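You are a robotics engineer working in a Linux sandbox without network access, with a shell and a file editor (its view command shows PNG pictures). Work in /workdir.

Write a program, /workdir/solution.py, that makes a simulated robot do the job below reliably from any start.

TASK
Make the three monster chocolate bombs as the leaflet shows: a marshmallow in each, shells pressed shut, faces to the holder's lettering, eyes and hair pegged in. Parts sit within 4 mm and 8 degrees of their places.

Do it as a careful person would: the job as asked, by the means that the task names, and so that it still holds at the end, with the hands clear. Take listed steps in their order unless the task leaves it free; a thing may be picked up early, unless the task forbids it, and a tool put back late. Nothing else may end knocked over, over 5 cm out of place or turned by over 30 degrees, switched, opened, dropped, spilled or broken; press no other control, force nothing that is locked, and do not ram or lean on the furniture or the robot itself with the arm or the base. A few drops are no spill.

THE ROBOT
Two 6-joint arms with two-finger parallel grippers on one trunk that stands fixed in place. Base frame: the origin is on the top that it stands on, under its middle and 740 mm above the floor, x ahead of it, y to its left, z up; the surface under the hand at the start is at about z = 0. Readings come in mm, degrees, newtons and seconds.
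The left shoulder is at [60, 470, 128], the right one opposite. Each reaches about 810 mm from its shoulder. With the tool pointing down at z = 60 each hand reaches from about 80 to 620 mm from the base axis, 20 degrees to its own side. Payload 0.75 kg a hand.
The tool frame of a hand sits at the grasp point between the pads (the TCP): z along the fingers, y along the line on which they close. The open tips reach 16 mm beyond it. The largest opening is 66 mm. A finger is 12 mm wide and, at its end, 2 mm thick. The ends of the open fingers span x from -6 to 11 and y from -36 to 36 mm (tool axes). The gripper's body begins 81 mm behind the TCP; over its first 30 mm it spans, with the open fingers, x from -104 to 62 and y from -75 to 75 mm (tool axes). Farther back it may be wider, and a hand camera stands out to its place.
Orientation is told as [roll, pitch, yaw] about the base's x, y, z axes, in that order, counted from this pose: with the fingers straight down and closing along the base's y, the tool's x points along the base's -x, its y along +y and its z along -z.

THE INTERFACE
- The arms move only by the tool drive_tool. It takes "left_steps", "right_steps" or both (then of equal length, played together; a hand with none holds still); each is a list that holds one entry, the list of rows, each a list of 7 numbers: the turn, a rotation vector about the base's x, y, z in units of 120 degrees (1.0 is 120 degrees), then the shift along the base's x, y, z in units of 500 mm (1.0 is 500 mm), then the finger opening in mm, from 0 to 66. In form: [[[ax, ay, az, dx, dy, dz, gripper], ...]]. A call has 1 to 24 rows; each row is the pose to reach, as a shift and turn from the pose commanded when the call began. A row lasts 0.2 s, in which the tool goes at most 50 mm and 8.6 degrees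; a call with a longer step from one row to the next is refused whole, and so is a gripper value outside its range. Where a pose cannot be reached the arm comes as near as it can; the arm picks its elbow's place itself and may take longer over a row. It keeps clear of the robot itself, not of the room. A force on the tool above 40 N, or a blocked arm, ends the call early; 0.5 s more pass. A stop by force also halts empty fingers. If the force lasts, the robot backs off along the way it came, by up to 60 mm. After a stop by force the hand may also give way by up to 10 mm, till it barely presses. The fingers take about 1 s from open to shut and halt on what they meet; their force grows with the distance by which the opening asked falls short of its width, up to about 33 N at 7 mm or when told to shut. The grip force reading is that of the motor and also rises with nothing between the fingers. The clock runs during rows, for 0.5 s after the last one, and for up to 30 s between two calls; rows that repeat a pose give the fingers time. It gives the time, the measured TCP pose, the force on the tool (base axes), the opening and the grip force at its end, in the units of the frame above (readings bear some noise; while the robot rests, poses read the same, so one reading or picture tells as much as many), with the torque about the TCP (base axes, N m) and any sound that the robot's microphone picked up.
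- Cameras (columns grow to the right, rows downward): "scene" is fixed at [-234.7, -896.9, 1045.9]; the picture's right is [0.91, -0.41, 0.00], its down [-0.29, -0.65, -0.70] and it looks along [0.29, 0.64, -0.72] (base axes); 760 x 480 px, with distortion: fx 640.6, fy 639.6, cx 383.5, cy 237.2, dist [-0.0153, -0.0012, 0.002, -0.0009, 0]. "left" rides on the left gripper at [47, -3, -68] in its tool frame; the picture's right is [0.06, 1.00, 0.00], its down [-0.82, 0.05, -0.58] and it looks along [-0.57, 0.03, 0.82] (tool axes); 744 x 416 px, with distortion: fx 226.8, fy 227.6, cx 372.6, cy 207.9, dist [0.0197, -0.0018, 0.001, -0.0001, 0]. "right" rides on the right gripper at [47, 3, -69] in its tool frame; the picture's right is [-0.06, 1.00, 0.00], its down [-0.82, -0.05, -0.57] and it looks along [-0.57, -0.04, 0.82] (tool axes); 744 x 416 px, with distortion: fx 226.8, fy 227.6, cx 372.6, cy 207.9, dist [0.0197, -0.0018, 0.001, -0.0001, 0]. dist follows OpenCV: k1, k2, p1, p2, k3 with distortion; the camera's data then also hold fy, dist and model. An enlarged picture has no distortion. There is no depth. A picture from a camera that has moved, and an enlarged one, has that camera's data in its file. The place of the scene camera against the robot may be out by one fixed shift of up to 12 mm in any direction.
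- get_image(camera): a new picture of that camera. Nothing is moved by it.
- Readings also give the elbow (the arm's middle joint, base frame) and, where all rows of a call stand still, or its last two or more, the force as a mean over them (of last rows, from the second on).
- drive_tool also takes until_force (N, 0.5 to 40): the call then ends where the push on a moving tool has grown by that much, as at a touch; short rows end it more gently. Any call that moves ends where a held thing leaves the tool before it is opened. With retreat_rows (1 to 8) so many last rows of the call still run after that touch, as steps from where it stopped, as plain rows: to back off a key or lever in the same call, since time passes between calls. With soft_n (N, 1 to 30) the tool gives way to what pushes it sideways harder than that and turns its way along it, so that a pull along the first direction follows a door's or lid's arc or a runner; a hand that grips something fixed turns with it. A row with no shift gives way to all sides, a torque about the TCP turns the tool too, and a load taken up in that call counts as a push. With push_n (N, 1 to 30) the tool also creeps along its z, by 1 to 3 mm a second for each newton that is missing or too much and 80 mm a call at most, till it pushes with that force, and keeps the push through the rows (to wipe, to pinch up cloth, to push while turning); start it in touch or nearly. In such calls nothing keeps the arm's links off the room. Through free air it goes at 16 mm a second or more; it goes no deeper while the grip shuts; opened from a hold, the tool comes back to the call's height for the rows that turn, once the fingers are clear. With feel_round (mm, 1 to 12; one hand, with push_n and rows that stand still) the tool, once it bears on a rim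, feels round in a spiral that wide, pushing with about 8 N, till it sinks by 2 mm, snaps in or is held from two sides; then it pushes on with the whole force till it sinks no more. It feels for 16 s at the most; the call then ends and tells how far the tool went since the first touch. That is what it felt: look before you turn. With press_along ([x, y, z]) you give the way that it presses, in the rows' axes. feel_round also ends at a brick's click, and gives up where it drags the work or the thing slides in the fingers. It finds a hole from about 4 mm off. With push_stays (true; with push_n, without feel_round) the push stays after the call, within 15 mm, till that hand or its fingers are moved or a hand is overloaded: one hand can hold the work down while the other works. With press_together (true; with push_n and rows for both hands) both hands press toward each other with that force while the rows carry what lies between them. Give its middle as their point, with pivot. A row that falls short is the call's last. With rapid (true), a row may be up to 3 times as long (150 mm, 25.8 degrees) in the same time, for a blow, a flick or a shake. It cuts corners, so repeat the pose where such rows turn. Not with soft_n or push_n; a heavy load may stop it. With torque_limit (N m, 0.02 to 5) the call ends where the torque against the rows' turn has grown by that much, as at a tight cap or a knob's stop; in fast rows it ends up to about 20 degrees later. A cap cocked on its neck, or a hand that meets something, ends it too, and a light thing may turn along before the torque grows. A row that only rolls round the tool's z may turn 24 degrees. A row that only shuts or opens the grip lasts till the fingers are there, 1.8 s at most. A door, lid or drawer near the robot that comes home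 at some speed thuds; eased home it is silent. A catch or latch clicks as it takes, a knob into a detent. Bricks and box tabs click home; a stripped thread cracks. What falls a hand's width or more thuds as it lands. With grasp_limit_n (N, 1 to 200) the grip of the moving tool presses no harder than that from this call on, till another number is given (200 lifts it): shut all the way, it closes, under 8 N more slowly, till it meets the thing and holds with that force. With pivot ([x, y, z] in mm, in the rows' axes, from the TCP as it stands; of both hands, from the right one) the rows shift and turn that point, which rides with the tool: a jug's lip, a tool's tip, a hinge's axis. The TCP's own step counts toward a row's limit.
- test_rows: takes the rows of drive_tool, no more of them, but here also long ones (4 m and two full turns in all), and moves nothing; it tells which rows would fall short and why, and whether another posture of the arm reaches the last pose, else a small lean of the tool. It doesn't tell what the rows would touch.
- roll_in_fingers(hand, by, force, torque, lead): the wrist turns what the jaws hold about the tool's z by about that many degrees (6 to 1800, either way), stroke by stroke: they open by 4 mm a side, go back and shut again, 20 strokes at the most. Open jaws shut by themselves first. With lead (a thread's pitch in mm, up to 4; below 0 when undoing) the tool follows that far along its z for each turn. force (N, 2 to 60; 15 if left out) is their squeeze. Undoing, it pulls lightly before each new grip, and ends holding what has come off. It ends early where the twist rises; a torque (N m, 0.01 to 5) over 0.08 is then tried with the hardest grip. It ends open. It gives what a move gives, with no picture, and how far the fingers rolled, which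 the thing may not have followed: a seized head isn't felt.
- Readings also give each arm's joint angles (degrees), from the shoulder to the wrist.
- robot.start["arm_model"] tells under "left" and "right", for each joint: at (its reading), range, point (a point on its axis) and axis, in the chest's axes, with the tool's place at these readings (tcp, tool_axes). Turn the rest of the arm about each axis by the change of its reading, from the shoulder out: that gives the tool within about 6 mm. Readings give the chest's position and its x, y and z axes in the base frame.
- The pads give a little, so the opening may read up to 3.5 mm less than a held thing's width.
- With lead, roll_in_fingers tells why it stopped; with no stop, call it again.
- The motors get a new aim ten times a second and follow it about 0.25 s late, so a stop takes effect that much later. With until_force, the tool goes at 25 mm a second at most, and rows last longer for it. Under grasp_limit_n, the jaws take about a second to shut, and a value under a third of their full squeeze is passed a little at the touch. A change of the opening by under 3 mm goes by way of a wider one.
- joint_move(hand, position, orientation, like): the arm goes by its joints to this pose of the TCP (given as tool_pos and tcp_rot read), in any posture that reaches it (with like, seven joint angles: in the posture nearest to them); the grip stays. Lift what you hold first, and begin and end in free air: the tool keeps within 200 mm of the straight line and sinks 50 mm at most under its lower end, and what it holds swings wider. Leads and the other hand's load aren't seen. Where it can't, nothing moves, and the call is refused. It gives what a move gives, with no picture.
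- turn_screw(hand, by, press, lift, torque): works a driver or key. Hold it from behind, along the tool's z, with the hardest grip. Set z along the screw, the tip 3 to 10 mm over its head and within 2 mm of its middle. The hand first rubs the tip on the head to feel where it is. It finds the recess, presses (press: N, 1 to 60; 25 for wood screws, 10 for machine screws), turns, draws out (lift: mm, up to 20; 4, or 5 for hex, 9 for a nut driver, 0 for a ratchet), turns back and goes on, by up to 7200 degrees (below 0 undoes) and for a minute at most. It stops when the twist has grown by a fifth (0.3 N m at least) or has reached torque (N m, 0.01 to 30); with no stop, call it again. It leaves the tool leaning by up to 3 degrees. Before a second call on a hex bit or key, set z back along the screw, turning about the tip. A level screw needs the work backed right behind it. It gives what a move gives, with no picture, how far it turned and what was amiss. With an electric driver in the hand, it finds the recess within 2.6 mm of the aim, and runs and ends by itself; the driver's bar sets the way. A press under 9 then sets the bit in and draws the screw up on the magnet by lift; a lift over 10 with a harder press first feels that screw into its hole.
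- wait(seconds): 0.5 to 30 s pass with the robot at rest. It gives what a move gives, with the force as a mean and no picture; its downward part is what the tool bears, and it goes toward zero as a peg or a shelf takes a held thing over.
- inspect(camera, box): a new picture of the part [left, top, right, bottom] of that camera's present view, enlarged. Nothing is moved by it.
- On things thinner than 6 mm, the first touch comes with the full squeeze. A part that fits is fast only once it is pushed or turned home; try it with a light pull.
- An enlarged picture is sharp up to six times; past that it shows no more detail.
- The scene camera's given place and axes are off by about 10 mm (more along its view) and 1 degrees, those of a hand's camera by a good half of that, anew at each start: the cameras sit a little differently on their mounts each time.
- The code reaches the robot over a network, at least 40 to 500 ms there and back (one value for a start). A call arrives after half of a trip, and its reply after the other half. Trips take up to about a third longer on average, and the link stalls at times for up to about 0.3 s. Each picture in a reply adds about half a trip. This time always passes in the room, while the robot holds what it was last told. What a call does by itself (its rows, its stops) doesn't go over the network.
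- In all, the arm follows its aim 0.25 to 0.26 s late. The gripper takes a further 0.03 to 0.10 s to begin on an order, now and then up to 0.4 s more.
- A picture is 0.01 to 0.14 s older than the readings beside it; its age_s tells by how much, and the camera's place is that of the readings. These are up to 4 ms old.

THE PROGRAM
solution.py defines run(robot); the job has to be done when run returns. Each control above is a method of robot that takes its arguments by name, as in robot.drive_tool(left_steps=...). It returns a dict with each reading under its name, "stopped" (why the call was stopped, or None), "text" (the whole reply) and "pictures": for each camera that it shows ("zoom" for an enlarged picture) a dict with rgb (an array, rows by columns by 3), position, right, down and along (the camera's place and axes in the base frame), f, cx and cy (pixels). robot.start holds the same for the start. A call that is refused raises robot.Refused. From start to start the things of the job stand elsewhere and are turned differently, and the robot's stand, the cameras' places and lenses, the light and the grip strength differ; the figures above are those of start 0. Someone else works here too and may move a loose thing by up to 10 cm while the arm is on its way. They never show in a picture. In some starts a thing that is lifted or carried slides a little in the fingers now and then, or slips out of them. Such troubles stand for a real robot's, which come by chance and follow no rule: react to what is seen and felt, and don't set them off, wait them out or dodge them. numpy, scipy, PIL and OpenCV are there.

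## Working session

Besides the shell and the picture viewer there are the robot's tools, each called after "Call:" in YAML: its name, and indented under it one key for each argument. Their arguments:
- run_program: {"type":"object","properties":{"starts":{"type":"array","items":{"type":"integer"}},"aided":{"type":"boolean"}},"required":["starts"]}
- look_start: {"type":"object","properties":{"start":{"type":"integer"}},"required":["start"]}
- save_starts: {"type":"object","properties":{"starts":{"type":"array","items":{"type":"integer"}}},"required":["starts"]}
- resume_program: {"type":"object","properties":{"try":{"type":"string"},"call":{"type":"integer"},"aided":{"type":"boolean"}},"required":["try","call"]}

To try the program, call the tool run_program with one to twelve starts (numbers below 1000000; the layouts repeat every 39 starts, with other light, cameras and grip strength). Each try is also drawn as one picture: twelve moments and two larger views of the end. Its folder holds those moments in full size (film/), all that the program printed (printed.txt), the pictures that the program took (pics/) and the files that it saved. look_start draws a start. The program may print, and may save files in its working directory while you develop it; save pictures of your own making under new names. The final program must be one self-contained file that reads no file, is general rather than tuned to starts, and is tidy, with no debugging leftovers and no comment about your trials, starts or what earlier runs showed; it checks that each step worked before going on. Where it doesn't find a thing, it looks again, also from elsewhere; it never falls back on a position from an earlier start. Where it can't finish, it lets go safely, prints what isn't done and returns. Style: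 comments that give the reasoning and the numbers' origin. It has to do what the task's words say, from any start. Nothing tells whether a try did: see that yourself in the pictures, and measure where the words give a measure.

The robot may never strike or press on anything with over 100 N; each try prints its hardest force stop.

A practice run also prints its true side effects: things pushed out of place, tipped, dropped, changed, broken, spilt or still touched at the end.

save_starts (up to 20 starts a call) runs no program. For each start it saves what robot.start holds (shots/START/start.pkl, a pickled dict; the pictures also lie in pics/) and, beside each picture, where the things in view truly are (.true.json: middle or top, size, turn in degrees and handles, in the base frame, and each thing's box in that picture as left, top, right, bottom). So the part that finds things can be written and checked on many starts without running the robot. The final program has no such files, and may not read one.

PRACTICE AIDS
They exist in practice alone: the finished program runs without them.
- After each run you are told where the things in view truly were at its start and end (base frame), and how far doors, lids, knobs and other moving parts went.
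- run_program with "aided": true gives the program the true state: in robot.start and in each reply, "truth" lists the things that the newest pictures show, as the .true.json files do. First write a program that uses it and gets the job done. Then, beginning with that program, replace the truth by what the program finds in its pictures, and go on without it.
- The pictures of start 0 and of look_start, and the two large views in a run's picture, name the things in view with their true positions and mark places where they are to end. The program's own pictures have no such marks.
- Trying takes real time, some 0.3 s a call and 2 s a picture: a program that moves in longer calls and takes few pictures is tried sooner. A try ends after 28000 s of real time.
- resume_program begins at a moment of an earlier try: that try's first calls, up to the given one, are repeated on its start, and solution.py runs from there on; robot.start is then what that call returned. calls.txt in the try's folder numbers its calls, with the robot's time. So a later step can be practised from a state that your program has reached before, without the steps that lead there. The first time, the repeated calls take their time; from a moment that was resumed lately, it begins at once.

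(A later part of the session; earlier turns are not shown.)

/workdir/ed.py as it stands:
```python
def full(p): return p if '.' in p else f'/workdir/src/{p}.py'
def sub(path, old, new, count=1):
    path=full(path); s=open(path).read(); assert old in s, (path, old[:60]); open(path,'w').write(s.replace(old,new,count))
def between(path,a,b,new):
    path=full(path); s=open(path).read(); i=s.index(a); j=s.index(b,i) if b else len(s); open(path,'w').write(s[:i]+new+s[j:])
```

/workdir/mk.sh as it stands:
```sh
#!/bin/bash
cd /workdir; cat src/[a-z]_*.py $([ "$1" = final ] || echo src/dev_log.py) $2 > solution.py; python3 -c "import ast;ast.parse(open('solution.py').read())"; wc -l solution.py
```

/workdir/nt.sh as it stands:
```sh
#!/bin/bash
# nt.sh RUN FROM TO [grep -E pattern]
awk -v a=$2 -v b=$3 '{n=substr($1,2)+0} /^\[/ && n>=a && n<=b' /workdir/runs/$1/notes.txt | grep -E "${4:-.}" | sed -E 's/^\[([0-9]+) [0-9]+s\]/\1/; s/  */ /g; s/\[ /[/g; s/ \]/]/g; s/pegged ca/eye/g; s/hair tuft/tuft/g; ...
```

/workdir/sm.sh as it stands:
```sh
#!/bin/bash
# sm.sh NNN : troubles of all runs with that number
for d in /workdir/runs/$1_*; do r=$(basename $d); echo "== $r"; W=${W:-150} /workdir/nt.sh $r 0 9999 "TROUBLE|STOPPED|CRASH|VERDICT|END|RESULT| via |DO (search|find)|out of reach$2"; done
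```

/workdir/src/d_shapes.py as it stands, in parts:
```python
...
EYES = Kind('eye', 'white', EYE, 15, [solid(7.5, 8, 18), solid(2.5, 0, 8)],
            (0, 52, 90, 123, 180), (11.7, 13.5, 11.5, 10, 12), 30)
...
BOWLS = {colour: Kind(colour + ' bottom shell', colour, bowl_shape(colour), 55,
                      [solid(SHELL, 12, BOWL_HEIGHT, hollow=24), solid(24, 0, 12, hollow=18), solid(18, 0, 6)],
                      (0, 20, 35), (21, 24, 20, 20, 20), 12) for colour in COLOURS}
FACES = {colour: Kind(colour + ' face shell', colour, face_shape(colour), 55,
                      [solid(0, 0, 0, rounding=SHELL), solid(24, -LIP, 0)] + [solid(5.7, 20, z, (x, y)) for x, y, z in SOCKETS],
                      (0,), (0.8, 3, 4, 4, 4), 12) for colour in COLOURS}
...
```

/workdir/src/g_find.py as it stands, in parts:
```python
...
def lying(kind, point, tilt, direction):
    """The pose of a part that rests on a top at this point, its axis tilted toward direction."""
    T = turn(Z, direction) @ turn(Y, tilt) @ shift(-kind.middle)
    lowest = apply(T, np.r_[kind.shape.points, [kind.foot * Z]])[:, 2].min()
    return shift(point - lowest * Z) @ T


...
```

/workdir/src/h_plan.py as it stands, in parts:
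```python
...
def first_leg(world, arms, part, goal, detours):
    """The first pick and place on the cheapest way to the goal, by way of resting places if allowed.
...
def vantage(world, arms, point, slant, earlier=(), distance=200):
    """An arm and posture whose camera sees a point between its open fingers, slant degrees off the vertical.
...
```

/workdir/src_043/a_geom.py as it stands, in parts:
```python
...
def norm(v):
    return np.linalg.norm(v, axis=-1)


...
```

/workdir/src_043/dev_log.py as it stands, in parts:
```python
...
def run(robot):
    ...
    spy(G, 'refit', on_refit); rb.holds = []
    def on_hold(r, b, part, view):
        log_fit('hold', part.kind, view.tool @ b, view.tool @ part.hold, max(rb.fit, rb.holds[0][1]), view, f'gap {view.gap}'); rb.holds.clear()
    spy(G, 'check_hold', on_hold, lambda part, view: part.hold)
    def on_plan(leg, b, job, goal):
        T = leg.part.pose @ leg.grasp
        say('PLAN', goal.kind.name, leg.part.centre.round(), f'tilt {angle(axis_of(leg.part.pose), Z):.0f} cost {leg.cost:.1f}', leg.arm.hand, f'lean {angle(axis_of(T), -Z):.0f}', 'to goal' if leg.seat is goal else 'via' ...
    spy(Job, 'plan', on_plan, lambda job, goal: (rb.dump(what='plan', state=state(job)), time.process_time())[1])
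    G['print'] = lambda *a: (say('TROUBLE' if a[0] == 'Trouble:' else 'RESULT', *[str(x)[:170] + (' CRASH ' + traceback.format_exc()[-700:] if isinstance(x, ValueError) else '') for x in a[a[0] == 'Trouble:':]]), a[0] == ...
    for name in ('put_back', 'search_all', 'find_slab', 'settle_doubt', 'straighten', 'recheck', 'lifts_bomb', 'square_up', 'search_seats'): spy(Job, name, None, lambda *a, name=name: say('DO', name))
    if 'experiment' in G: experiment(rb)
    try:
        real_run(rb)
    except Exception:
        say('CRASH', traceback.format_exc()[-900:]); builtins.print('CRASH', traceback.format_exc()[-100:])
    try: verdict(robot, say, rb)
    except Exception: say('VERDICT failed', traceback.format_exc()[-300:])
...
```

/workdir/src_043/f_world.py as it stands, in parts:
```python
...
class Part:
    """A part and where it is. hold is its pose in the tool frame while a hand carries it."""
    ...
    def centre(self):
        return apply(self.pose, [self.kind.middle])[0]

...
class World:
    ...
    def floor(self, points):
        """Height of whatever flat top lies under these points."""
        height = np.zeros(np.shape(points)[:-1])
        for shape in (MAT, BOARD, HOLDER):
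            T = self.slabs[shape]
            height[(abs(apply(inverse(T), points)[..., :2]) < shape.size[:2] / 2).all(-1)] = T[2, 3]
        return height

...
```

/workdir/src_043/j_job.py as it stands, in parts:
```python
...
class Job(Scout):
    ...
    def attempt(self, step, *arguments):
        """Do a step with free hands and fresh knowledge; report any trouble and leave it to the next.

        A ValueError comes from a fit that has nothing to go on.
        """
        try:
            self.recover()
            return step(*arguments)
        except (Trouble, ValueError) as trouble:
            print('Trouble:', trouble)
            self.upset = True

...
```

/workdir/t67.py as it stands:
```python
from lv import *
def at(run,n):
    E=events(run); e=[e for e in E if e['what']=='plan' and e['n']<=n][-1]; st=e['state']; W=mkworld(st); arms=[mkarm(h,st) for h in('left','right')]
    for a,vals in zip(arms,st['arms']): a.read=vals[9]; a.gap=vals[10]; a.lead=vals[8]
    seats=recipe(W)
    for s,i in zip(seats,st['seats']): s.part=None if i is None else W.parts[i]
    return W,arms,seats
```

Call:
run_program:
  starts: [143,147,148]
  aided: true

```text
start 143: the program ran to its end; ended at 273 s after 162 calls; force stops 0; side effects: none; picture: runs/045_start143/film.png
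truly, at the start (base frame, mm): case holder middle [290.0, 8.0, 26.0], turned -90.0 degrees; green bottom shell middle [364.0, 389.0, 24.0], turned 81.0 degrees; large marshmallow middle [393.0, 3.0, 22.0], turned -22.0 degrees; pegged candy eye middle [123.0, 79.0, 9.0], turned -90.0 degrees; pegged candy eye middle [369.0, -314.0, 21.0], turned -139.0 degrees; hair tuft middle [434.0, 28.0, 24.0], turned 159.0 degrees; orange bottom shell middle [105.0, 228.0, 12.0], turned -137.0 degrees; large marshmallow middle [204.0, -377.0, 22.0], turned 176.0 degrees; pegged candy eye middle [430.0, -33.0, 21.0], turned -156.0 degrees; pegged candy eye middle [427.0, -102.0, 21.0], turned 114.0 degrees; hair tuft middle [224.0, -156.0, 19.0], turned -1.0 degrees; purple bottom shell middle [364.0, 238.0, 24.0], turned 4.0 degrees; large marshmallow middle [445.0, -328.0, 22.0], turned 42.0 degrees; pegged candy eye middle [288.0, -147.0, 21.0], turned 165.0 degrees; pegged candy eye middle [412.0, -147.0, 21.0], turned -151.0 degrees; hair tuft middle [109.0, -199.0, 12.0], turned 80.0 degrees
truly, at the end (base frame, mm): case holder middle [290.0, 8.0, 26.0], turned -90.0 degrees; green bottom shell middle [364.0, 389.0, 24.0], turned 81.0 degrees; large marshmallow middle [393.0, 3.0, 22.0], turned -22.0 degrees; pegged candy eye middle [123.0, 79.0, 9.0], turned -90.0 degrees; pegged candy eye middle [369.0, -314.0, 21.0], turned -139.0 degrees; hair tuft middle [434.0, 28.0, 24.0], turned 159.0 degrees; orange bottom shell middle [82.0, 315.0, 12.0], turned -139.0 degrees; large marshmallow middle [204.0, -377.0, 22.0], turned 176.0 degrees; pegged candy eye middle [430.0, -33.0, 21.0], turned -156.0 degrees; pegged candy eye middle [427.0, -102.0, 21.0], turned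 114.0 degrees; hair tuft middle [224.0, -156.0, 19.0], turned -1.0 degrees; purple bottom shell middle [364.0, 238.0, 24.0], turned 4.0 degrees; large marshmallow middle [445.0, -328.0, 22.0], turned 42.0 degrees; pegged candy eye middle [288.0, -147.0, 21.0], turned 165.0 degrees; pegged candy eye middle [412.0, -147.0, 21.0], turned -151.0 degrees; hair tuft middle [109.0, -199.0, 12.0], turned 80.0 degrees
CRASH ine 2367, in flip_build
    part = next(p for p in job.world.parts if p.kind is kind)
StopIteration

VERDICT off (371.7, 'orange bottom') tilt 180 yaws [-5, 3, -86] unseen 0 troubles 0

start 147: the program ran to its end; ended at 938 s after 500 calls; force stops 0; side effects: none; picture: runs/045_start147/film.png
truly, at the start (base frame, mm): case holder middle [290.0, 8.0, 26.0], turned -90.0 degrees; green bottom shell middle [162.0, 58.0, 24.0], turned 97.0 degrees; large marshmallow middle [423.0, -148.0, 22.0], turned -17.0 degrees; pegged candy eye middle [158.0, -82.0, 21.0], turned 150.0 degrees; pegged candy eye middle [403.0, 22.0, 21.0], turned -62.0 degrees; hair tuft middle [460.0, -321.0, 24.0], turned 70.0 degrees; orange bottom shell middle [401.0, 315.0, 24.0], turned -75.0 degrees; large marshmallow middle [350.0, -149.0, 22.0], turned -149.0 degrees; pegged candy eye middle [360.0, -202.0, 21.0], turned -36.0 degrees; pegged candy eye middle [418.0, 121.0, 21.0], turned 69.0 degrees; hair tuft middle [441.0, 27.0, 24.0], turned -24.0 degrees; purple bottom shell middle [142.0, 168.0, 24.0], turned -67.0 degrees; large marshmallow middle [482.0, -272.0, 10.0], turned -25.0 degrees; pegged candy eye middle [207.0, -54.0, 21.0], turned -168.0 degrees; pegged candy eye middle [383.0, -390.0, 9.0], turned 142.0 degrees; hair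 tuft middle [215.0, -331.0, 24.0], turned 104.0 degrees
truly, at the end (base frame, mm): case holder middle [290.0, 8.0, 26.0], turned -90.0 degrees; green bottom shell middle [289.0, 94.0, 38.0], turned 96.0 degrees; pegged candy eye middle [158.0, -82.0, 21.0], turned 150.0 degrees; pegged candy eye middle [403.0, 22.0, 21.0], turned -62.0 degrees; hair tuft middle [460.0, -321.0, 24.0], turned 70.0 degrees; orange bottom shell middle [289.0, 9.0, 38.0], turned -154.0 degrees; pegged candy eye middle [360.0, -202.0, 21.0], turned -36.0 degrees; pegged candy eye middle [418.0, 121.0, 21.0], turned 69.0 degrees; hair tuft middle [441.0, 27.0, 24.0], turned -24.0 degrees; purple bottom shell middle [289.0, -78.0, 38.0], turned 36.0 degrees; large marshmallow middle [290.0, -77.0, 45.0], turned -32.0 degrees; pegged candy eye middle [207.0, -54.0, 21.0], turned -168.0 degrees; pegged candy eye middle [383.0, -390.0, 9.0], turned 142.0 degrees; hair tuft middle [215.0, -331.0, 24.0], turned 104.0 degrees; green face shell middle [289.0, 94.0, 60.0], turned -91.0 degrees; orange face shell middle [289.0, 9.0, 60.0], turned -89.0 degrees
All three bombs are made.
VERDICT off (181.8, 'tuft') tilt 0 yaws [-32, 10, 10] unseen 0 troubles 1

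start 148: the program ran to its end; ended at 964 s after 490 calls; force stops 0; side effects: none; picture: runs/045_start148/film.png
truly, at the start (base frame, mm): case holder middle [290.0, 8.0, 26.0], turned -90.0 degrees; green bottom shell middle [414.0, 9.0, 24.0], turned 22.0 degrees; large marshmallow middle [421.0, 80.0, 22.0], turned -78.0 degrees; pegged candy eye middle [476.0, -307.0, 9.0], turned -50.0 degrees; pegged candy eye middle [392.0, -121.0, 21.0], turned 15.0 degrees; hair tuft middle [149.0, -346.0, 24.0], turned 123.0 degrees; orange bottom shell middle [166.0, 63.0, 24.0], turned 6.0 degrees; large marshmallow middle [219.0, -324.0, 22.0], turned -100.0 degrees; pegged candy eye middle [460.0, -157.0, 21.0], turned -94.0 degrees; pegged candy eye middle [368.0, -79.0, 21.0], turned 43.0 degrees; purple bottom shell middle [476.0, 293.0, 18.0], turned -14.0 degrees; large marshmallow middle [287.0, -406.0, 11.0], turned 2.0 degrees; pegged candy eye middle [150.0, -121.0, 21.0], turned 94.0 degrees; pegged candy eye middle [115.0, -19.0, 9.0], turned -128.0 degrees; hair tuft middle [155.0, -238.0, 24.0], turned -38.0 degrees; green face shell middle [241.0, 218.0, 29.0], turned 32.0 degrees
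truly, at the end (base frame, mm): case holder middle [290.0, 8.0, 26.0], turned -90.0 degrees; green bottom shell middle [290.0, 94.0, 38.0], turned 21.0 degrees; pegged candy eye middle [476.0, -307.0, 9.0], turned -50.0 degrees; pegged candy eye middle [392.0, -121.0, 21.0], turned 15.0 degrees; hair tuft middle [149.0, -346.0, 24.0], turned 123.0 degrees; orange bottom shell middle [291.0, 6.0, 38.0], turned -44.0 degrees; pegged candy eye middle [460.0, -157.0, 21.0], turned -94.0 degrees; pegged candy eye middle [368.0, -79.0, 21.0], turned 43.0 degrees; purple bottom shell middle [291.0, -78.0, 38.0], turned -34.0 degrees; large marshmallow middle [291.0, -79.0, 45.0], turned 23.0 degrees; pegged candy eye middle [150.0, -121.0, 21.0], turned 94.0 degrees; pegged candy eye middle [115.0, -19.0, 9.0], turned -128.0 degrees; hair tuft middle [155.0, -238.0, 24.0], turned -38.0 degrees; green face shell middle [290.0, 94.0, 60.0], turned -90.0 degrees; orange face shell middle [291.0, 6.0, 60.0], turned -92.0 degrees; purple face shell middle [291.0, -78.0, 60.0], turned -90.0 degrees
All three bombs are made.
VERDICT off (367.1, 'tuft') tilt 0 yaws [-72, -72, -72] unseen 0 troubles 0
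```

```bash
cd /workdir; ./mk.sh; W=220 ./nt.sh 045_start143 128 170 | grep -v " truth"; W=170 ./sm.sh 045 "|FLIP" | grep -v "END\|VERDICT" | tail -22
```

```text
2362 solution.py
129 id white [364 -316 21] 1 eye/77:0.92 eye/0:0.91 eye/121:0.81
131 id white [364 -316 21] 2 eye/0:0.89 eye/116:0.50 eye/91:0.32
131 -> eye [362.6 -316 21.2] tilt 0.2@7 yaw -19
133 id white [440 -330 21] 1 mm/0:0.92 mm/86:0.67 eye/119:0.31
133 -> mm [439.7 -330.1 22.1] tilt 0.3@92 yaw 2
133 spots o[101 227]0.83 dark[395 398]0.69 dark[212 399]0.58 dark[186 414]0.47 dark[270 -174]0.45 dark[304 -174]0.44 white[171 536]0.29
133 FLIP gF 9.972559598657119 [423.5 319.4 39.5] tilt 110.0@90 yaw -90
137 follow gF 0.69 ok moved [1.2 0.7 1.2 0.4 -2.9 -0.2] [472 274.9 14.1] tilt 22.1@-0 yaw 143
140 descend 3 miss [0.4 0.6 1.8] rot 0.4 F [1 0 1]
141 grip 52.7
147 descend 3 miss [-0.4 -0.1 -1.1] rot 0.1 F [1 0 3]
151 id g [423 294 21] 1 gF/39:0.00 gF^/148:0.05 gF^/175:0.03
153 id g [423 294 21] 2 gF/35:0.00 gF^/149:0.03 gF^/174:0.02
159 spots g[425 356]0.83 o[68 309]0.54 o[20 306]0.32 dark[585 130]0.91 dark[394 396]0.76 dark[111 318]0.67 dark[322 137]0.53 white[553 199]0.66 white[32 289]0.53 white[101 81]0.52 white[130 121]0.50 white[82 274]0.44 whi
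161 id g [426 357 21] 1 gF^/179:0.92 gF/17:0.33 gF^/142:0.36
161 -> gF^ [424.7 355.9 29] tilt 179.4@-148 yaw 172
161 spots o[68 309]0.54 o[20 306]0.32 dark[399 384]0.96 dark[585 130]0.91 dark[389 358]0.71 dark[111 318]0.67 dark[322 137]0.53 dark[456 370]0.52 dark[430 390]0.47 white[553 199]0.66 white[102 83]0.54 white[32 289]0.53 w
161 CRASH Traceback (most recent call last):
161 VERDICT off (371.7, 'oB') tilt 180 yaws [-5, 3, -86] unseen 0 troubles 0
161 END 257s real, 32s cpu ['301960']
== 045_start143
133 FLIP gF 9.972559598657119 [423.5 319.4 39.5] tilt 110.0@90 yaw -90
161 CRASH Traceback (most recent call last):
== 045_start147
132 FLIP gF 9.31023700504466 [396.3 232.1 39.5] tilt 110.0@45 yaw -135
159 FLIP oB 12.577247153233955 [427.3 354.9 47.3] tilt 120.0@90 yaw -90
187 FLIP pF 11.952675645316745 [302.3 352.8 39.5] tilt 110.0@90 yaw -90
230 PLAN oB [427 388 23] tilt 178 cost 8.6 left lean 46 via [427.3 376 33.5] tilt 75.0@-90 yaw -90 10.4s
258 TROUBLE the oB is not in the fingers as it was
370 PLAN gF [428 254 29] tilt 179 cost 9.4 left lean 53 via [427.3 374.3 35.1] tilt 57.0@-90 yaw -90 11.9s
448 PLAN pF [299 390 29] tilt 179 cost 9.4 left lean 52 via [427.3 374.3 35.1] tilt 57.0@-90 yaw -90 11.0s
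491 DO find_slab
499 RESULT All threeBmbs are made.
== 045_start148
131 FLIP gF 12.524365402936365 [190.1 185.7 39.5] tilt 110.0@180 yaw -0
157 FLIP oB 14.076200777053856 [433.5 -327.4 47.3] tilt 120.0@-90 yaw 90
184 FLIP pF 11.058958357434019 [428.2 352 39.5] tilt 110.0@90 yaw -90
229 PLAN oB [438 -361 24] tilt 180 cost 8.7 right lean 45 via [433.5 -348.5 33.5] tilt 75.0@90 yaw 90 10.3s
353 PLAN gF [150 178 28] tilt 179 cost 10 left lean 52 via [170.1 185.7 35.1] tilt 57.0@0 yaw 0 12.4s
433 PLAN pF [420 395 29] tilt 180 cost 9.4 left lean 52 via [428.2 372 35.1] tilt 57.0@-90 yaw -90 12.4s
482 DO find_slab
489 RESULT All threeBmbs are made.
```

```bash
cd /workdir; W=160 ./nt.sh 045_start143 80 133 "id o|-> o|spots" | cut -c1-150; cat > t102.py <<'E'
from t67 import *
W,arms,seats=at('044_start143',225)
W.parts=[p for p in W.parts if p.kind.family!='orange']
for s in seats: s.part=None
for xy in [(82,315),(60,310),(100,330),(140,340),(190,400),(205,470),(40,290),(82,-315),(150,-360),(205,-470),(60,110),(100,20),(30,200)]:
    out=[]
    for kind,seat in ((BOWLS['orange'],seats[1]),(FACES['orange'],seats[7]),(EYES,seats[9])):
        seats[1].part=seats[0].part=None
        W.parts=[p for p in W.parts if norm(p.centre[:2]-xy)>70]
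        pt=np.array([*xy,0.]); pt[2]=W.floor(pt[None])[0]
        part=Part(kind,lying(kind,pt,0,30)); W.parts.append(part)
        for k in (0,1): seats[k].part=Part(seats[k].kind,seats[k].pose) if kind is not BOWLS['orange'] else None
        if kind is EYES: seats[6].part=Part(seats[6].kind,seats[6].pose)
        try: a,q=vantage(W,arms,pt+9*Z,25 if not kind.slim else 54); v=a.hand
        except Trouble: v='NOVIEW'
        leg=first_leg(W,arms,part,seat,False)
        if leg.cost>8: leg=first_leg(W,arms,part,seat,True)
        out.append(f'{kind.name[-10:]} {v} {leg.cost:.1f}'); W.parts.remove(part)
    print(xy,out)
E
python3 t102.py
```

```text
88 id o [101 227 9] 1 oF/48:0.03 oB/33:0.04 oB/5:0.04
90 id o [101 227 9] 2 oF/41:0.03 oB/36:0.04 oB/6:0.03
92 id o [184 385 21] 1 oF/1:0.83 oB/17:0.48 oB/29:0.33
92 -> oF [182.1 382.4 27.6] tilt 0.8@68 yaw -11
133 spots o[101 227]0.83 dark[395 398]0.69 dark[212 399]0.58 dark[186 414]0.47 dark[270 -174]0.45 dark[304 -174]0.44 white[171 536]0.29
(82, 315) ['ttom shell left 0.2', 'face shell left 0.8', 'eye left 0.3']
(60, 310) ['ttom shell left 0.2', 'face shell left 0.8', 'eye left 0.2']
(100, 330) ['ttom shell left 0.3', 'face shell left 7.8', 'eye left 0.4']
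(140, 340) ['ttom shell left 0.2', 'face shell left 0.7', 'eye left 0.3']
(190, 400) ['ttom shell left 0.3', 'face shell left inf', 'eye left inf']
(205, 470) ['ttom shell left 0.3', 'face shell left 0.9', 'eye left 0.3']
(40, 290) ['ttom shell left 0.1', 'face shell left 0.4', 'eye left 0.1']
(82, -315) ['ttom shell right 0.2', 'face shell right 0.8', 'eye right 0.6']
(150, -360) ['ttom shell right 0.3', 'face shell right 0.8', 'eye right 0.6']
(205, -470) ['ttom shell right 0.3', 'face shell right 0.9', 'eye right 0.6']
(60, 110) ['ttom shell left 0.0', 'face shell left 0.2', 'eye left 0.0']
(100, 20) ['ttom shell left 0.1', 'face shell left 0.4', 'eye left 0.1']
(30, 200) ['ttom shell left 0.0', 'face shell left 0.2', 'eye left 0.0']
```

```bash
cd /workdir; python3 - <<'E'
from ed import *
sub('j_job','''        A ValueError comes from a fit that has nothing to go on.
''','''        The errors other than Trouble come from a picture or a fit that has nothing to go on.
''')
sub('j_job','except (Trouble, ValueError) as trouble:','except (Trouble, ValueError, IndexError, cv2.error, self.robot.Refused) as trouble:')
sub('dev_log',"if isinstance(x, ValueError) else","if isinstance(x, Exception) and not isinstance(x, Trouble) else")
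E
./mk.sh
```

```text
2362 solution.py
```

Call:
run_program:
  starts: [149,150,151,152,153,154,155,156,157,158]
  aided: true

```text
start 149: the program ran to its end; ended at 1246 s after 585 calls; force stops 0; side effects: none; picture: runs/046_start149/film.png
truly, at the start (base frame, mm): case holder middle [340.0, 8.0, 26.0], turned -90.0 degrees; green bottom shell middle [480.0, 363.0, 24.0], turned -91.0 degrees; large marshmallow middle [248.0, -170.0, 22.0], turned 89.0 degrees; pegged candy eye middle [165.0, 127.0, 7.0], turned 102.0 degrees; pegged candy eye middle [270.0, -335.0, 21.0], turned 39.0 degrees; hair tuft middle [201.0, 90.0, 24.0], turned 86.0 degrees; orange bottom shell middle [468.0, 35.0, 24.0], turned -51.0 degrees; large marshmallow middle [342.0, -344.0, 22.0], turned 15.0 degrees; pegged candy eye middle [480.0, -177.0, 21.0], turned -137.0 degrees; pegged candy eye middle [481.0, -76.0, 21.0], turned -2.0 degrees; hair tuft middle [434.0, -76.0, 24.0], turned -94.0 degrees; purple bottom shell middle [215.0, 194.0, 24.0], turned 64.0 degrees; large marshmallow middle [394.0, -370.0, 22.0], turned -72.0 degrees; pegged candy eye middle [465.0, -107.0, 21.0], turned -116.0 degrees; pegged candy eye middle [315.0, -158.0, 21.0], turned 129.0 degrees; hair tuft middle [405.0, -308.0, 24.0], turned -9.0 degrees
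truly, at the end (base frame, mm): case holder middle [340.0, 8.0, 26.0], turned -90.0 degrees; green bottom shell middle [340.0, 92.0, 38.0], turned -90.0 degrees; pegged candy eye middle [336.0, 101.0, 78.0], turned 107.0 degrees; pegged candy eye middle [335.0, -88.0, 78.0], turned -8.0 degrees; hair tuft middle [353.0, 93.0, 81.0], turned -167.0 degrees; orange bottom shell middle [339.0, 7.0, 38.0], turned -51.0 degrees; pegged candy eye middle [335.0, -69.0, 78.0], turned 163.0 degrees; pegged candy eye middle [336.0, 83.0, 78.0], turned 53.0 degrees; hair tuft middle [352.0, -78.0, 81.0], turned -98.0 degrees; purple bottom shell middle [339.0, -78.0, 38.0], turned 60.0 degrees; pegged candy eye middle [335.0, -2.0, 78.0], turned -56.0 degrees; pegged candy eye middle [335.0, 16.0, 78.0], turned 144.0 degrees; hair tuft middle [352.0, 7.0, 81.0], turned -18.0 degrees; green face shell middle [340.0, 92.0, 60.0], turned -89.0 degrees; orange face shell middle [339.0, 7.0, 60.0], turned -90.0 degrees; purple face shell middle [339.0, -78.0, 60.0], turned -89.0 degrees
All three bombs are made.
VERDICT off (1.7, 'eye') tilt 0 yaws [2, 0, 1] unseen 3 troubles 0

start 150: the program ran to its end; ended at 1012 s after 613 calls; force stops 0; side effects: none; picture: runs/046_start150/film.png
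truly, at the start (base frame, mm): case holder middle [290.0, 8.0, 26.0], turned -90.0 degrees; green bottom shell middle [315.0, 254.0, 24.0], turned 171.0 degrees; large marshmallow middle [328.0, -157.0, 22.0], turned 35.0 degrees; pegged candy eye middle [405.0, -267.0, 21.0], turned -127.0 degrees; pegged candy eye middle [123.0, -242.0, 7.0], turned 90.0 degrees; hair tuft middle [447.0, -199.0, 24.0], turned 89.0 degrees; orange bottom shell middle [304.0, 343.0, 24.0], turned -4.0 degrees; large marshmallow middle [156.0, -313.0, 22.0], turned 108.0 degrees; pegged candy eye middle [451.0, -76.0, 21.0], turned 111.0 degrees; pegged candy eye middle [223.0, -359.0, 21.0], turned -34.0 degrees; hair tuft middle [305.0, -379.0, 24.0], turned -94.0 degrees; purple bottom shell middle [139.0, 47.0, 24.0], turned 84.0 degrees; large marshmallow middle [398.0, -345.0, 22.0], turned 82.0 degrees; pegged candy eye middle [147.0, -111.0, 21.0], turned 35.0 degrees; pegged candy eye middle [212.0, -36.0, 21.0], turned 172.0 degrees; hair tuft middle [250.0, -321.0, 24.0], turned 170.0 degrees
truly, at the end (base frame, mm): case holder middle [290.0, 8.0, 26.0], turned -90.0 degrees; green bottom shell middle [289.0, 94.0, 38.0], turned 174.0 degrees; pegged candy eye middle [285.0, -3.0, 78.0], turned -5.0 degrees; pegged candy eye middle [285.0, -69.0, 78.0], turned 16.0 degrees; hair tuft middle [302.0, 7.0, 81.0], turned -170.0 degrees; orange bottom shell middle [289.0, 7.0, 38.0], turned -2.0 degrees; pegged candy eye middle [286.0, -88.0, 78.0], turned -6.0 degrees; pegged candy eye middle [284.0, 16.0, 78.0], turned 40.0 degrees; hair tuft middle [303.0, -78.0, 81.0], turned -31.0 degrees; purple bottom shell middle [290.0, -78.0, 38.0], turned 82.0 degrees;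 pegged candy eye middle [284.0, 103.0, 78.0], turned 78.0 degrees; pegged candy eye middle [285.0, 84.0, 78.0], turned 129.0 degrees; hair tuft middle [302.0, 94.0, 81.0], turned -138.0 degrees; green face shell middle [289.0, 94.0, 60.0], turned -89.0 degrees; orange face shell middle [289.0, 7.0, 60.0], turned -90.0 degrees; purple face shell middle [290.0, -78.0, 60.0], turned -88.0 degrees
All three bombs are made.
VERDICT off (2.3, 'eye') tilt 0 yaws [2, 2, 2] unseen 3 troubles 0

start 151: the program ran to its end; ended at 996 s after 586 calls; force stops 0; side effects: none; picture: runs/046_start151/film.png
truly, at the start (base frame, mm): case holder middle [290.0, 8.0, 26.0], turned -90.0 degrees; green bottom shell middle [272.0, 222.0, 24.0], turned 101.0 degrees; large marshmallow middle [168.0, -227.0, 22.0], turned 18.0 degrees; pegged candy eye middle [179.0, -281.0, 21.0], turned -41.0 degrees; pegged candy eye middle [350.0, -237.0, 21.0], turned -143.0 degrees; hair tuft middle [425.0, -159.0, 24.0], turned -58.0 degrees; orange bottom shell middle [138.0, 82.0, 24.0], turned -169.0 degrees; large marshmallow middle [415.0, -63.0, 22.0], turned 90.0 degrees; pegged candy eye middle [397.0, -340.0, 21.0], turned 37.0 degrees; pegged candy eye middle [354.0, -379.0, 21.0], turned 35.0 degrees; hair tuft middle [461.0, -238.0, 24.0], turned -81.0 degrees; purple bottom shell middle [145.0, -23.0, 24.0], turned 91.0 degrees; large marshmallow middle [153.0, -150.0, 22.0], turned 57.0 degrees; pegged candy eye middle [396.0, -243.0, 21.0], turned -179.0 degrees; pegged candy eye middle [182.0, -349.0, 21.0], turned 128.0 degrees; hair tuft middle [260.0, -332.0, 24.0], turned 19.0 degrees
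truly, at the end (base frame, mm): case holder middle [290.0, 8.0, 26.0], turned -90.0 degrees; green bottom shell middle [289.0, 92.0, 38.0], turned 103.0 degrees; pegged candy eye middle [288.0, -66.0, 78.0], turned 38.0 degrees; pegged candy eye middle [285.0, 82.0, 78.0], turned 81.0 degrees; hair tuft middle [302.0, 92.0, 81.0], turned -168.0 degrees; orange bottom shell middle [289.0, 8.0, 38.0], turned -160.0 degrees; pegged candy eye middle [287.0, -86.0, 78.0], turned -129.0 degrees; pegged candy eye middle [285.0, -2.0, 78.0], turned 76.0 degrees; hair tuft middle [302.0, 8.0, 81.0], turned -50.0 degrees; purple bottom shell middle [291.0, -76.0, 38.0], turned 92.0 degrees; pegged candy eye middle [284.0, 17.0, 78.0], turned -144.0 degrees; pegged candy eye middle [284.0, 101.0, 78.0], turned 70.0 degrees; hair tuft middle [305.0, -77.0, 81.0], turned 100.0 degrees; green face shell middle [289.0, 92.0, 60.0], turned -88.0 degrees; orange face shell middle [289.0, 8.0, 60.0], turned -87.0 degrees; purple face shell middle [291.0, -76.0, 60.0], turned -92.0 degrees
All three bombs are made.
VERDICT off (2.7, 'eye') tilt 0 yaws [2, 2, -3] unseen 3 troubles 0

start 152: the program ran to its end; ended at 1031 s after 577 calls; force stops 0; side effects: none; picture: runs/046_start152/film.png
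truly, at the start (base frame, mm): case holder middle [290.0, 8.0, 26.0], turned -90.0 degrees; green bottom shell middle [187.0, 56.0, 24.0], turned 14.0 degrees; large marshmallow middle [359.0, -202.0, 22.0], turned -145.0 degrees; pegged candy eye middle [119.0, -23.0, 9.0], turned 89.0 degrees; pegged candy eye middle [330.0, -157.0, 21.0], turned 21.0 degrees; hair tuft middle [285.0, -310.0, 24.0], turned 134.0 degrees; orange bottom shell middle [404.0, 142.0, 24.0], turned -156.0 degrees; large marshmallow middle [377.0, 78.0, 22.0], turned -92.0 degrees; pegged candy eye middle [485.0, -331.0, 9.0], turned -169.0 degrees; pegged candy eye middle [217.0, -349.0, 21.0], turned 17.0 degrees; hair tuft middle [403.0, -123.0, 24.0], turned -53.0 degrees; purple bottom shell middle [105.0, 243.0, 12.0], turned 169.0 degrees; large marshmallow middle [203.0, -152.0, 22.0], turned 126.0 degrees; pegged candy eye middle [352.0, -332.0, 21.0], turned 85.0 degrees; pegged candy eye middle [391.0, -7.0, 21.0], turned -138.0 degrees; hair tuft middle [418.0, -45.0, 24.0], turned -177.0 degrees
truly, at the end (base frame, mm): case holder middle [290.0, 8.0, 26.0], turned -90.0 degrees; green bottom shell middle [288.0, 93.0, 38.0], turned 15.0 degrees; pegged candy eye middle [284.0, 102.0, 78.0], turned 41.0 degrees; pegged candy eye middle [287.0, -3.0, 78.0], turned 124.0 degrees; hair tuft middle [303.0, -79.0, 81.0], turned -129.0 degrees; orange bottom shell middle [291.0, 7.0, 38.0], turned -158.0 degrees; pegged candy eye middle [285.0, -88.0, 78.0], turned 29.0 degrees; pegged candy eye middle [286.0, -69.0, 78.0], turned 94.0 degrees; hair tuft middle [304.0, 7.0, 81.0], turned 32.0 degrees; purple bottom shell middle [289.0, -79.0, 38.0], turned -147.0 degrees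; pegged candy eye middle [287.0, 16.0, 78.0], turned 109.0 degrees; pegged candy eye middle [285.0, 83.0, 78.0], turned -54.0 degrees; hair tuft middle [302.0, 93.0, 81.0], turned 119.0 degrees; green face shell middle [288.0, 93.0, 60.0], turned -88.0 degrees; orange face shell middle [291.0, 7.0, 60.0], turned -90.0 degrees; purple face shell middle [289.0, -79.0, 60.0], turned -90.0 degrees
All three bombs are made.
VERDICT off (3.6, 'marsh') tilt 0 yaws [2, 1, -2] unseen 0 troubles 0

start 153: the program ran to its end; ended at 2253 s after 1101 calls; force stops 0; side effects: mb eye is still touched; picture: runs/046_start153/film.png
truly, at the start (base frame, mm): case holder middle [357.0, -11.0, 26.0], turned 100.0 degrees; green bottom shell middle [422.0, 281.0, 24.0], turned 169.0 degrees; large marshmallow middle [461.0, -250.0, 22.0], turned -143.0 degrees; pegged candy eye middle [141.0, -311.0, 21.0], turned -24.0 degrees; pegged candy eye middle [234.0, -440.0, 7.0], turned 178.0 degrees; hair tuft middle [80.0, -4.0, 7.0], turned 131.0 degrees; orange bottom shell middle [106.0, 92.0, 12.0], turned 152.0 degrees; large marshmallow middle [114.0, -221.0, 11.0], turned -90.0 degrees; pegged candy eye middle [170.0, -168.0, 21.0], turned 120.0 degrees; pegged candy eye middle [171.0, -228.0, 21.0], turned 57.0 degrees; hair tuft middle [111.0, -132.0, 12.0], turned -55.0 degrees; purple bottom shell middle [297.0, 193.0, 24.0], turned 60.0 degrees; large marshmallow middle [443.0, -350.0, 22.0], turned 75.0 degrees; pegged candy eye middle [106.0, 29.0, 9.0], turned 7.0 degrees; pegged candy eye middle [460.0, -18.0, 21.0], turned 17.0 degrees; hair tuft middle [200.0, -332.0, 24.0], turned 45.0 degrees
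truly, at the end (base frame, mm): case holder middle [357.0, -11.0, 26.0], turned 100.0 degrees; green bottom shell middle [372.0, -93.0, 38.0], turned 113.0 degrees; pegged candy eye middle [234.0, -440.0, 7.0], turned 178.0 degrees; hair tuft middle [80.0, -4.0, 7.0], turned 131.0 degrees; orange bottom shell middle [355.0, -11.0, 38.0], turned 148.0 degrees; pegged candy eye middle [170.0, -168.0, 21.0], turned 120.0 degrees; pegged candy eye middle [358.0, -2.0, 78.0], turned 6.0 degrees; purple bottom shell middle [343.0, 74.0, 38.0], turned 60.0 degrees; pegged candy eye middle [106.0, 29.0, 9.0], turned 7.0 degrees; pegged candy eye middle [460.0, -18.0, 21.0], turned 17.0 degrees; hair tuft middle [200.0, -332.0, 24.0], turned 45.0 degrees; green face shell middle [371.0, -95.0, 63.0], turned 99.0 degrees; orange face shell middle [355.0, -11.0, 60.0], turned 98.0 degrees; purple face shell middle [343.0, 74.0, 60.0], turned 98.0 degrees; bomb board middle [300.0, 8.0, 13.0], turned -90.0 degrees; bomb leaflet middle [580.0, 8.0, 133.0], turned -90.0 degrees
CRASH nd s.troubles < 10, 'dev limit'
           ^^^^^^^^^^^^^^^^^^^^^^^^^^^^^^
AssertionError: dev limit

VERDICT off (303.0, 'tuft') tilt 90 yaws [-5, -5, -5] unseen 3 troubles 7

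start 154: the program ran to its end; ended at 1032 s after 577 calls; force stops 0; side effects: none; picture: runs/046_start154/film.png
truly, at the start (base frame, mm): case holder middle [240.0, 8.0, 26.0], turned -90.0 degrees; green bottom shell middle [89.0, -81.0, 24.0], turned -152.0 degrees; large marshmallow middle [392.0, 8.0, 22.0], turned 107.0 degrees; pegged candy eye middle [263.0, -149.0, 21.0], turned 149.0 degrees; pegged candy eye middle [318.0, -16.0, 21.0], turned 134.0 degrees; hair tuft middle [95.0, -259.0, 24.0], turned 74.0 degrees; orange bottom shell middle [362.0, 134.0, 24.0], turned -56.0 degrees; large marshmallow middle [404.0, -109.0, 22.0], turned 156.0 degrees; pegged candy eye middle [327.0, -337.0, 21.0], turned -79.0 degrees; pegged candy eye middle [245.0, -333.0, 21.0], turned 145.0 degrees; hair tuft middle [429.0, -237.0, 12.0], turned 179.0 degrees; purple bottom shell middle [89.0, 144.0, 24.0], turned -67.0 degrees; large marshmallow middle [118.0, -297.0, 22.0], turned -15.0 degrees; pegged candy eye middle [153.0, -38.0, 21.0], turned -9.0 degrees; pegged candy eye middle [159.0, -117.0, 21.0], turned -111.0 degrees; hair tuft middle [270.0, -377.0, 24.0], turned 30.0 degrees
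truly, at the end (base frame, mm): case holder middle [240.0, 8.0, 26.0], turned -90.0 degrees; green bottom shell middle [241.0, 92.0, 38.0], turned -153.0 degrees; pegged candy eye middle [235.0, 16.0, 78.0], turned 124.0 degrees; pegged candy eye middle [237.0, 102.0, 78.0], turned 14.0 degrees; hair tuft middle [254.0, 92.0, 81.0], turned -29.0 degrees; orange bottom shell middle [239.0, 7.0, 38.0], turned -58.0 degrees; pegged candy eye middle [234.0, -69.0, 78.0], turned -93.0 degrees; pegged candy eye middle [235.0, -3.0, 78.0], turned 154.0 degrees; hair tuft middle [252.0, -78.0, 81.0], turned 178.0 degrees; purple bottom shell middle [239.0, -78.0, 38.0], turned 6.0 degrees; pegged candy eye middle [237.0, 83.0, 78.0], turned 72.0 degrees; pegged candy eye middle [235.0, -88.0, 78.0], turned -1.0 degrees; hair tuft middle [252.0, 7.0, 81.0], turned 124.0 degrees; green face shell middle [241.0, 92.0, 60.0], turned -91.0 degrees; orange face shell middle [239.0, 7.0, 60.0], turned -90.0 degrees; purple face shell middle [239.0, -78.0, 60.0], turned -87.0 degrees
All three bombs are made.
VERDICT off (82.1, 'marsh') tilt 0 yaws [-1, 1, 2] unseen 0 troubles 1

start 155: the program ran to its end; ended at 1283 s after 681 calls; force stops 0; side effects: none; picture: runs/046_start155/film.png
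truly, at the start (base frame, mm): case holder middle [240.0, 8.0, 26.0], turned -90.0 degrees; green bottom shell middle [99.0, -4.0, 24.0], turned -47.0 degrees; large marshmallow middle [178.0, -342.0, 22.0], turned 26.0 degrees; pegged candy eye middle [355.0, -195.0, 21.0], turned -158.0 degrees; pegged candy eye middle [350.0, 48.0, 21.0], turned 60.0 degrees; hair tuft middle [290.0, -316.0, 24.0], turned -51.0 degrees; orange bottom shell middle [56.0, 236.0, 12.0], turned -112.0 degrees; large marshmallow middle [345.0, -373.0, 22.0], turned 52.0 degrees; pegged candy eye middle [96.0, -343.0, 21.0], turned 156.0 degrees; pegged candy eye middle [391.0, -142.0, 21.0], turned 92.0 degrees; hair tuft middle [293.0, -355.0, 24.0], turned -115.0 degrees; purple bottom shell middle [91.0, 130.0, 24.0], turned 168.0 degrees; large marshmallow middle [107.0, -175.0, 22.0], turned -89.0 degrees; pegged candy eye middle [86.0, -222.0, 21.0], turned -2.0 degrees; pegged candy eye middle [241.0, -147.0, 21.0], turned 126.0 degrees; hair tuft middle [125.0, -69.0, 24.0], turned -150.0 degrees
truly, at the end (base frame, mm): case holder middle [240.0, 8.0, 26.0], turned -90.0 degrees; green bottom shell middle [241.0, 92.0, 38.0], turned -42.0 degrees; pegged candy eye middle [236.0, -69.0, 78.0], turned -80.0 degrees; pegged candy eye middle [238.0, 83.0, 78.0], turned 131.0 degrees; hair tuft middle [254.0, -78.0, 81.0], turned -140.0 degrees; orange bottom shell middle [239.0, 10.0, 38.0], turned -108.0 degrees; pegged candy eye middle [236.0, -87.0, 78.0], turned 161.0 degrees; pegged candy eye middle [235.0, 0.0, 78.0], turned 57.0 degrees; hair tuft middle [253.0, 10.0, 81.0], turned -171.0 degrees; purple bottom shell middle [240.0, -78.0, 38.0], turned -173.0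 degrees; pegged candy eye middle [235.0, 19.0, 78.0], turned -61.0 degrees; pegged candy eye middle [237.0, 102.0, 78.0], turned -130.0 degrees; hair tuft middle [254.0, 92.0, 81.0], turned -167.0 degrees; green face shell middle [241.0, 92.0, 60.0], turned -89.0 degrees; orange face shell middle [239.0, 10.0, 60.0], turned -90.0 degrees; purple face shell middle [240.0, -78.0, 60.0], turned -90.0 degrees
All three bombs are made.
VERDICT off (2.4, 'eye') tilt 0 yaws [1, 1, 0] unseen 3 troubles 3

start 156: the program ran to its end; ended at 1146 s after 680 calls; force stops 0; side effects: none; picture: runs/046_start156/film.png
truly, at the start (base frame, mm): case holder middle [229.0, 24.0, 26.0], turned 56.0 degrees; green bottom shell middle [104.0, 269.0, 12.0], turned 124.0 degrees; large marshmallow middle [430.0, 8.0, 22.0], turned 68.0 degrees; pegged candy eye middle [438.0, -52.0, 21.0], turned -71.0 degrees; pegged candy eye middle [417.0, -323.0, 21.0], turned -25.0 degrees; hair tuft middle [436.0, -191.0, 24.0], turned 165.0 degrees; orange bottom shell middle [207.0, 236.0, 24.0], turned -179.0 degrees; large marshmallow middle [166.0, -292.0, 22.0], turned 88.0 degrees; pegged candy eye middle [284.0, -465.0, 6.0], turned 28.0 degrees; pegged candy eye middle [209.0, -354.0, 21.0], turned -117.0 degrees; hair tuft middle [277.0, -309.0, 24.0], turned 57.0 degrees; purple bottom shell middle [400.0, 395.0, 24.0], turned 53.0 degrees; large marshmallow middle [343.0, -330.0, 22.0], turned -158.0 degrees; pegged candy eye middle [320.0, -380.0, 21.0], turned 92.0 degrees; pegged candy eye middle [158.0, -148.0, 21.0], turned 177.0 degrees; hair tuft middle [350.0, -367.0, 24.0], turned -159.0 degrees
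truly, at the end (base frame, mm): case holder middle [229.0, 24.0, 26.0], turned 57.0 degrees; green bottom shell middle [183.0, -46.0, 38.0], turned 121.0 degrees; pegged candy eye middle [226.0, 14.0, 78.0], turned -20.0 degrees; pegged candy eye middle [192.0, -41.0, 78.0], turned -51.0 degrees; hair tuft middle [216.0, 31.0, 81.0], turned 48.0 degrees; orange bottom shell middle [228.0, 24.0, 38.0], turned -178.0 degrees; pegged candy eye middle [283.0, 101.0, 78.0], turned -13.0 degrees; pegged candy eye middle [272.0, 85.0, 78.0], turned 145.0 degrees; hair tuft middle [263.0, 103.0, 81.0], turned -87.0 degrees; purple bottom shell middle [274.0, 95.0, 38.0], turned 36.0 degrees; pegged candy eye middle [181.0, -56.0, 78.0], turned -100.0 degrees; pegged candy eye middle [236.0, 30.0, 78.0], turned -148.0 degrees; hair tuft middle [172.0, -39.0, 81.0], turned 73.0 degrees; green face shell middle [183.0, -46.0, 60.0], turned 54.0 degrees; orange face shell middle [228.0, 24.0, 60.0], turned 57.0 degrees; purple face shell middle [274.0, 95.0, 60.0], turned 56.0 degrees
All three bombs are made.
VERDICT off (2.2, 'marsh') tilt 0 yaws [-2, 2, -2] unseen 0 troubles 2

start 157: the program ran to its end; ended at 1468 s after 666 calls; force stops 0; side effects: none; picture: runs/046_start157/film.png
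truly, at the start (base frame, mm): case holder middle [328.0, 23.0, 26.0], turned 18.0 degrees; green bottom shell middle [122.0, 154.0, 18.0], turned -110.0 degrees; large marshmallow middle [491.0, -230.0, 10.0], turned 41.0 degrees; pegged candy eye middle [184.0, -222.0, 21.0], turned 175.0 degrees; pegged candy eye middle [328.0, -335.0, 21.0], turned -85.0 degrees; hair tuft middle [366.0, -90.0, 24.0], turned 80.0 degrees; orange bottom shell middle [314.0, 292.0, 24.0], turned -34.0 degrees; large marshmallow middle [274.0, -116.0, 22.0], turned -154.0 degrees; pegged candy eye middle [455.0, -172.0, 21.0], turned 120.0 degrees; pegged candy eye middle [350.0, -154.0, 21.0], turned 13.0 degrees; hair tuft middle [149.0, -249.0, 24.0], turned 58.0 degrees; purple bottom shell middle [301.0, 391.0, 24.0], turned 13.0 degrees; large marshmallow middle [459.0, -352.0, 22.0], turned -52.0 degrees; pegged candy eye middle [156.0, 10.0, 21.0], turned -53.0 degrees; pegged candy eye middle [203.0, -365.0, 21.0], turned 46.0 degrees; hair tuft middle [146.0, -136.0, 24.0], turned 63.0 degrees
truly, at the end (base frame, mm): case holder middle [327.0, 25.0, 26.0], turned 17.0 degrees; green bottom shell middle [247.0, 0.0, 38.0], turned -121.0 degrees; pegged candy eye middle [338.0, 25.0, 78.0], turned -176.0 degrees; pegged candy eye middle [319.0, 20.0, 78.0], turned -134.0 degrees; hair tuft middle [403.0, 63.0, 81.0], turned 30.0 degrees; orange bottom shell middle [327.0, 26.0, 38.0], turned -33.0 degrees; pegged candy eye middle [239.0, -7.0, 78.0], turned -179.0 degrees; pegged candy eye middle [257.0, -1.0, 78.0], turned 94.0 degrees; hair tuft middle [242.0, 12.0, 81.0], turned 26.0 degrees; purple bottom shell middle [407.0, 50.0, 38.0], turned 15.0 degrees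; pegged candy eye middle [417.0, 50.0, 78.0], turned -178.0 degrees; pegged candy eye middle [399.0, 44.0, 78.0], turned -63.0 degrees; hair tuft middle [324.0, 39.0, 81.0], turned 90.0 degrees; green face shell middle [247.0, 0.0, 60.0], turned 19.0 degrees; orange face shell middle [327.0, 26.0, 60.0], turned 16.0 degrees; purple face shell middle [407.0, 50.0, 60.0], turned 19.0 degrees
All three bombs are made.
VERDICT off (2.2, 'eye') tilt 0 yaws [2, -2, 1] unseen 3 troubles 4

start 158: the program ran to its end; ended at 1111 s after 608 calls; force stops 0; side effects: none; picture: runs/046_start158/film.png
truly, at the start (base frame, mm): case holder middle [334.0, -12.0, 26.0], turned 78.0 degrees; green bottom shell middle [334.0, 176.0, 24.0], turned -169.0 degrees; large marshmallow middle [110.0, -88.0, 11.0], turned -87.0 degrees; pegged candy eye middle [372.0, -349.0, 21.0], turned 100.0 degrees; pegged candy eye middle [408.0, -475.0, 8.0], turned 131.0 degrees; hair tuft middle [448.0, -110.0, 24.0], turned -138.0 degrees; orange bottom shell middle [425.0, 213.0, 24.0], turned -26.0 degrees; large marshmallow middle [210.0, -63.0, 22.0], turned 45.0 degrees; pegged candy eye middle [439.0, -215.0, 21.0], turned 12.0 degrees; pegged candy eye middle [189.0, 30.0, 21.0], turned 62.0 degrees; hair tuft middle [199.0, -323.0, 24.0], turned 121.0 degrees; purple bottom shell middle [108.0, 272.0, 12.0], turned 95.0 degrees; large marshmallow middle [160.0, -310.0, 22.0], turned -57.0 degrees; pegged candy eye middle [211.0, -143.0, 21.0], turned -162.0 degrees; pegged candy eye middle [480.0, -297.0, 9.0], turned 17.0 degrees; hair tuft middle [362.0, -187.0, 19.0], turned -88.0 degrees
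truly, at the end (base frame, mm): case holder middle [334.0, -12.0, 26.0], turned 78.0 degrees; green bottom shell middle [317.0, -94.0, 38.0], turned 129.0 degrees; large marshmallow middle [351.0, 70.0, 45.0], turned -19.0 degrees; pegged candy eye middle [319.0, -104.0, 78.0], turned 136.0 degrees; pegged candy eye middle [355.0, 60.0, 78.0], turned -166.0 degrees; hair tuft middle [304.0, -91.0, 81.0], turned -115.0 degrees; orange bottom shell middle [333.0, -13.0, 38.0], turned -41.0 degrees; large marshmallow middle [316.0, -94.0, 45.0], turned 52.0 degrees; pegged candy eye middle [339.0, -4.0, 78.0], turned 161.0 degrees; pegged candy eye middle [357.0, 78.0, 78.0], turned -21.0 degrees; hair tuft middle [320.0, -10.0, 81.0], turned -104.0 degrees; purple bottom shell middle [352.0, 70.0, 38.0], turned 103.0 degrees; pegged candy eye middle [335.0, -22.0, 78.0], turned -179.0 degrees; pegged candy eye middle [323.0, -85.0, 78.0], turned 91.0 degrees; hair tuft middle [339.0, 72.0, 81.0], turned -120.0 degrees; green face shell middle [317.0, -94.0, 60.0], turned 79.0 degrees
All three bombs are made.
VERDICT off (83.7, 'marsh') tilt 0 yaws [0, 1, 4] unseen 0 troubles 0
```

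```bash
cd /workdir; cp -r src src_046; W=150 ./nt.sh 046_start153 0 1200 "TROUBLE|PLAN|DO |STOPPED" | cut -c1-130
```

```text
131 PLAN gB [420 278 24] tilt 1 cost 1.1 left lean 29 to goal [368.4 -98 26.3] tilt 0.0@0 yaw 9 0.2s
154 PLAN oB [104 89 12] tilt 0 cost 0 right lean 0 to goal [355.1 -14.4 26.3] tilt 0.0@0 yaw 9 0.3s
173 PLAN pB [296 190 23] tilt 0 cost 0 left lean 0 to goal [340.9 70.2 26.3] tilt 0.0@0 yaw 9 0.2s
190 PLAN mm [439 -354 22] tilt 0 cost 0 right lean 0 to goal [369.9 -98.6 35.3] tilt 0.0@0 yaw 9 2.3s
209 PLAN mm [459 -254 21] tilt 0 cost 0 right lean 0 to goal [353.5 -12.4 35.3] tilt 0.0@0 yaw 9 1.0s
225 PLAN mm [112 -222 12] tilt 87 cost 5.1 right lean 56 to goal [341.1 70.6 35.3] tilt 0.0@0 yaw 9 0.2s
243 PLAN mm [342 72 46] tilt 0 cost 0 left lean 0 to goal [341.1 70.4 35.7] tilt 0.0@-11 yaw 9 0.4s
260 PLAN gF [403 361 28] tilt 2 cost 4.1 left lean 39 to goal [370.3 -98.4 49.5] tilt 0.1@-5 yaw 9 0.3s
282 TROUBLE the gF did not stay as it was put
289 DO square_up
299 TROUBLE the gF did not drop into place
304 DO square_up
313 TROUBLE the gF did not drop into place
318 DO square_up
327 TROUBLE the gF did not drop into place
332 DO square_up
341 TROUBLE the gF did not drop into place
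346 PLAN gF [369 -100 64] tilt 10 cost 0.3 right lean 3 to goal [369.9 -98.4 49.8] tilt 0.2@139 yaw 9 0.4s
357 TROUBLE the place for the gF is not as it was
357 DO put_back
365 DO settle_doubt
365 DO recheck
371 DO find_slab
378 DO recheck
385 DO search_seats
389 PLAN gF [367 -101 64] tilt 10 cost 0.3 right lean 5 to goal [370.4 -98.1 49.8] tilt 0.2@139 yaw 10 0.4s
398 TROUBLE the mm has moved in its shell
398 DO put_back
437 DO find_slab
444 DO search_seats
449 DO search_all
524 DO find_slab
532 DO search_seats
537 DO search_all
667 DO find_slab
673 DO search_seats
678 DO search_all
750 DO find_slab
757 DO search_seats
762 DO search_all
867 DO find_slab
874 DO search_seats
879 DO search_all
1011 PLAN oF [108 268 20] tilt 9 cost 0.4 left lean 6 to goal [353.6 -12.7 50] tilt 0.2@97 yaw 10 0.3s
1035 PLAN pF [232 85 29] tilt 3 cost 0.6 left lean 5 to goal [340.9 70.2 49.3] tilt 0.3@77 yaw 9 0.4s
1069 PLAN eye [167 -230 21] tilt 0 cost 0.1 right lean 7 to goal [355.2 -2.7 69.9] tilt 1.3@-126 yaw 9 5.5s
1094 PLAN eye [167 -170 22] tilt 0 cost 0 right lean 0 to goal [358.8 -21.6 69.1] tilt 0.9@-139 yaw 9 3.4s
```

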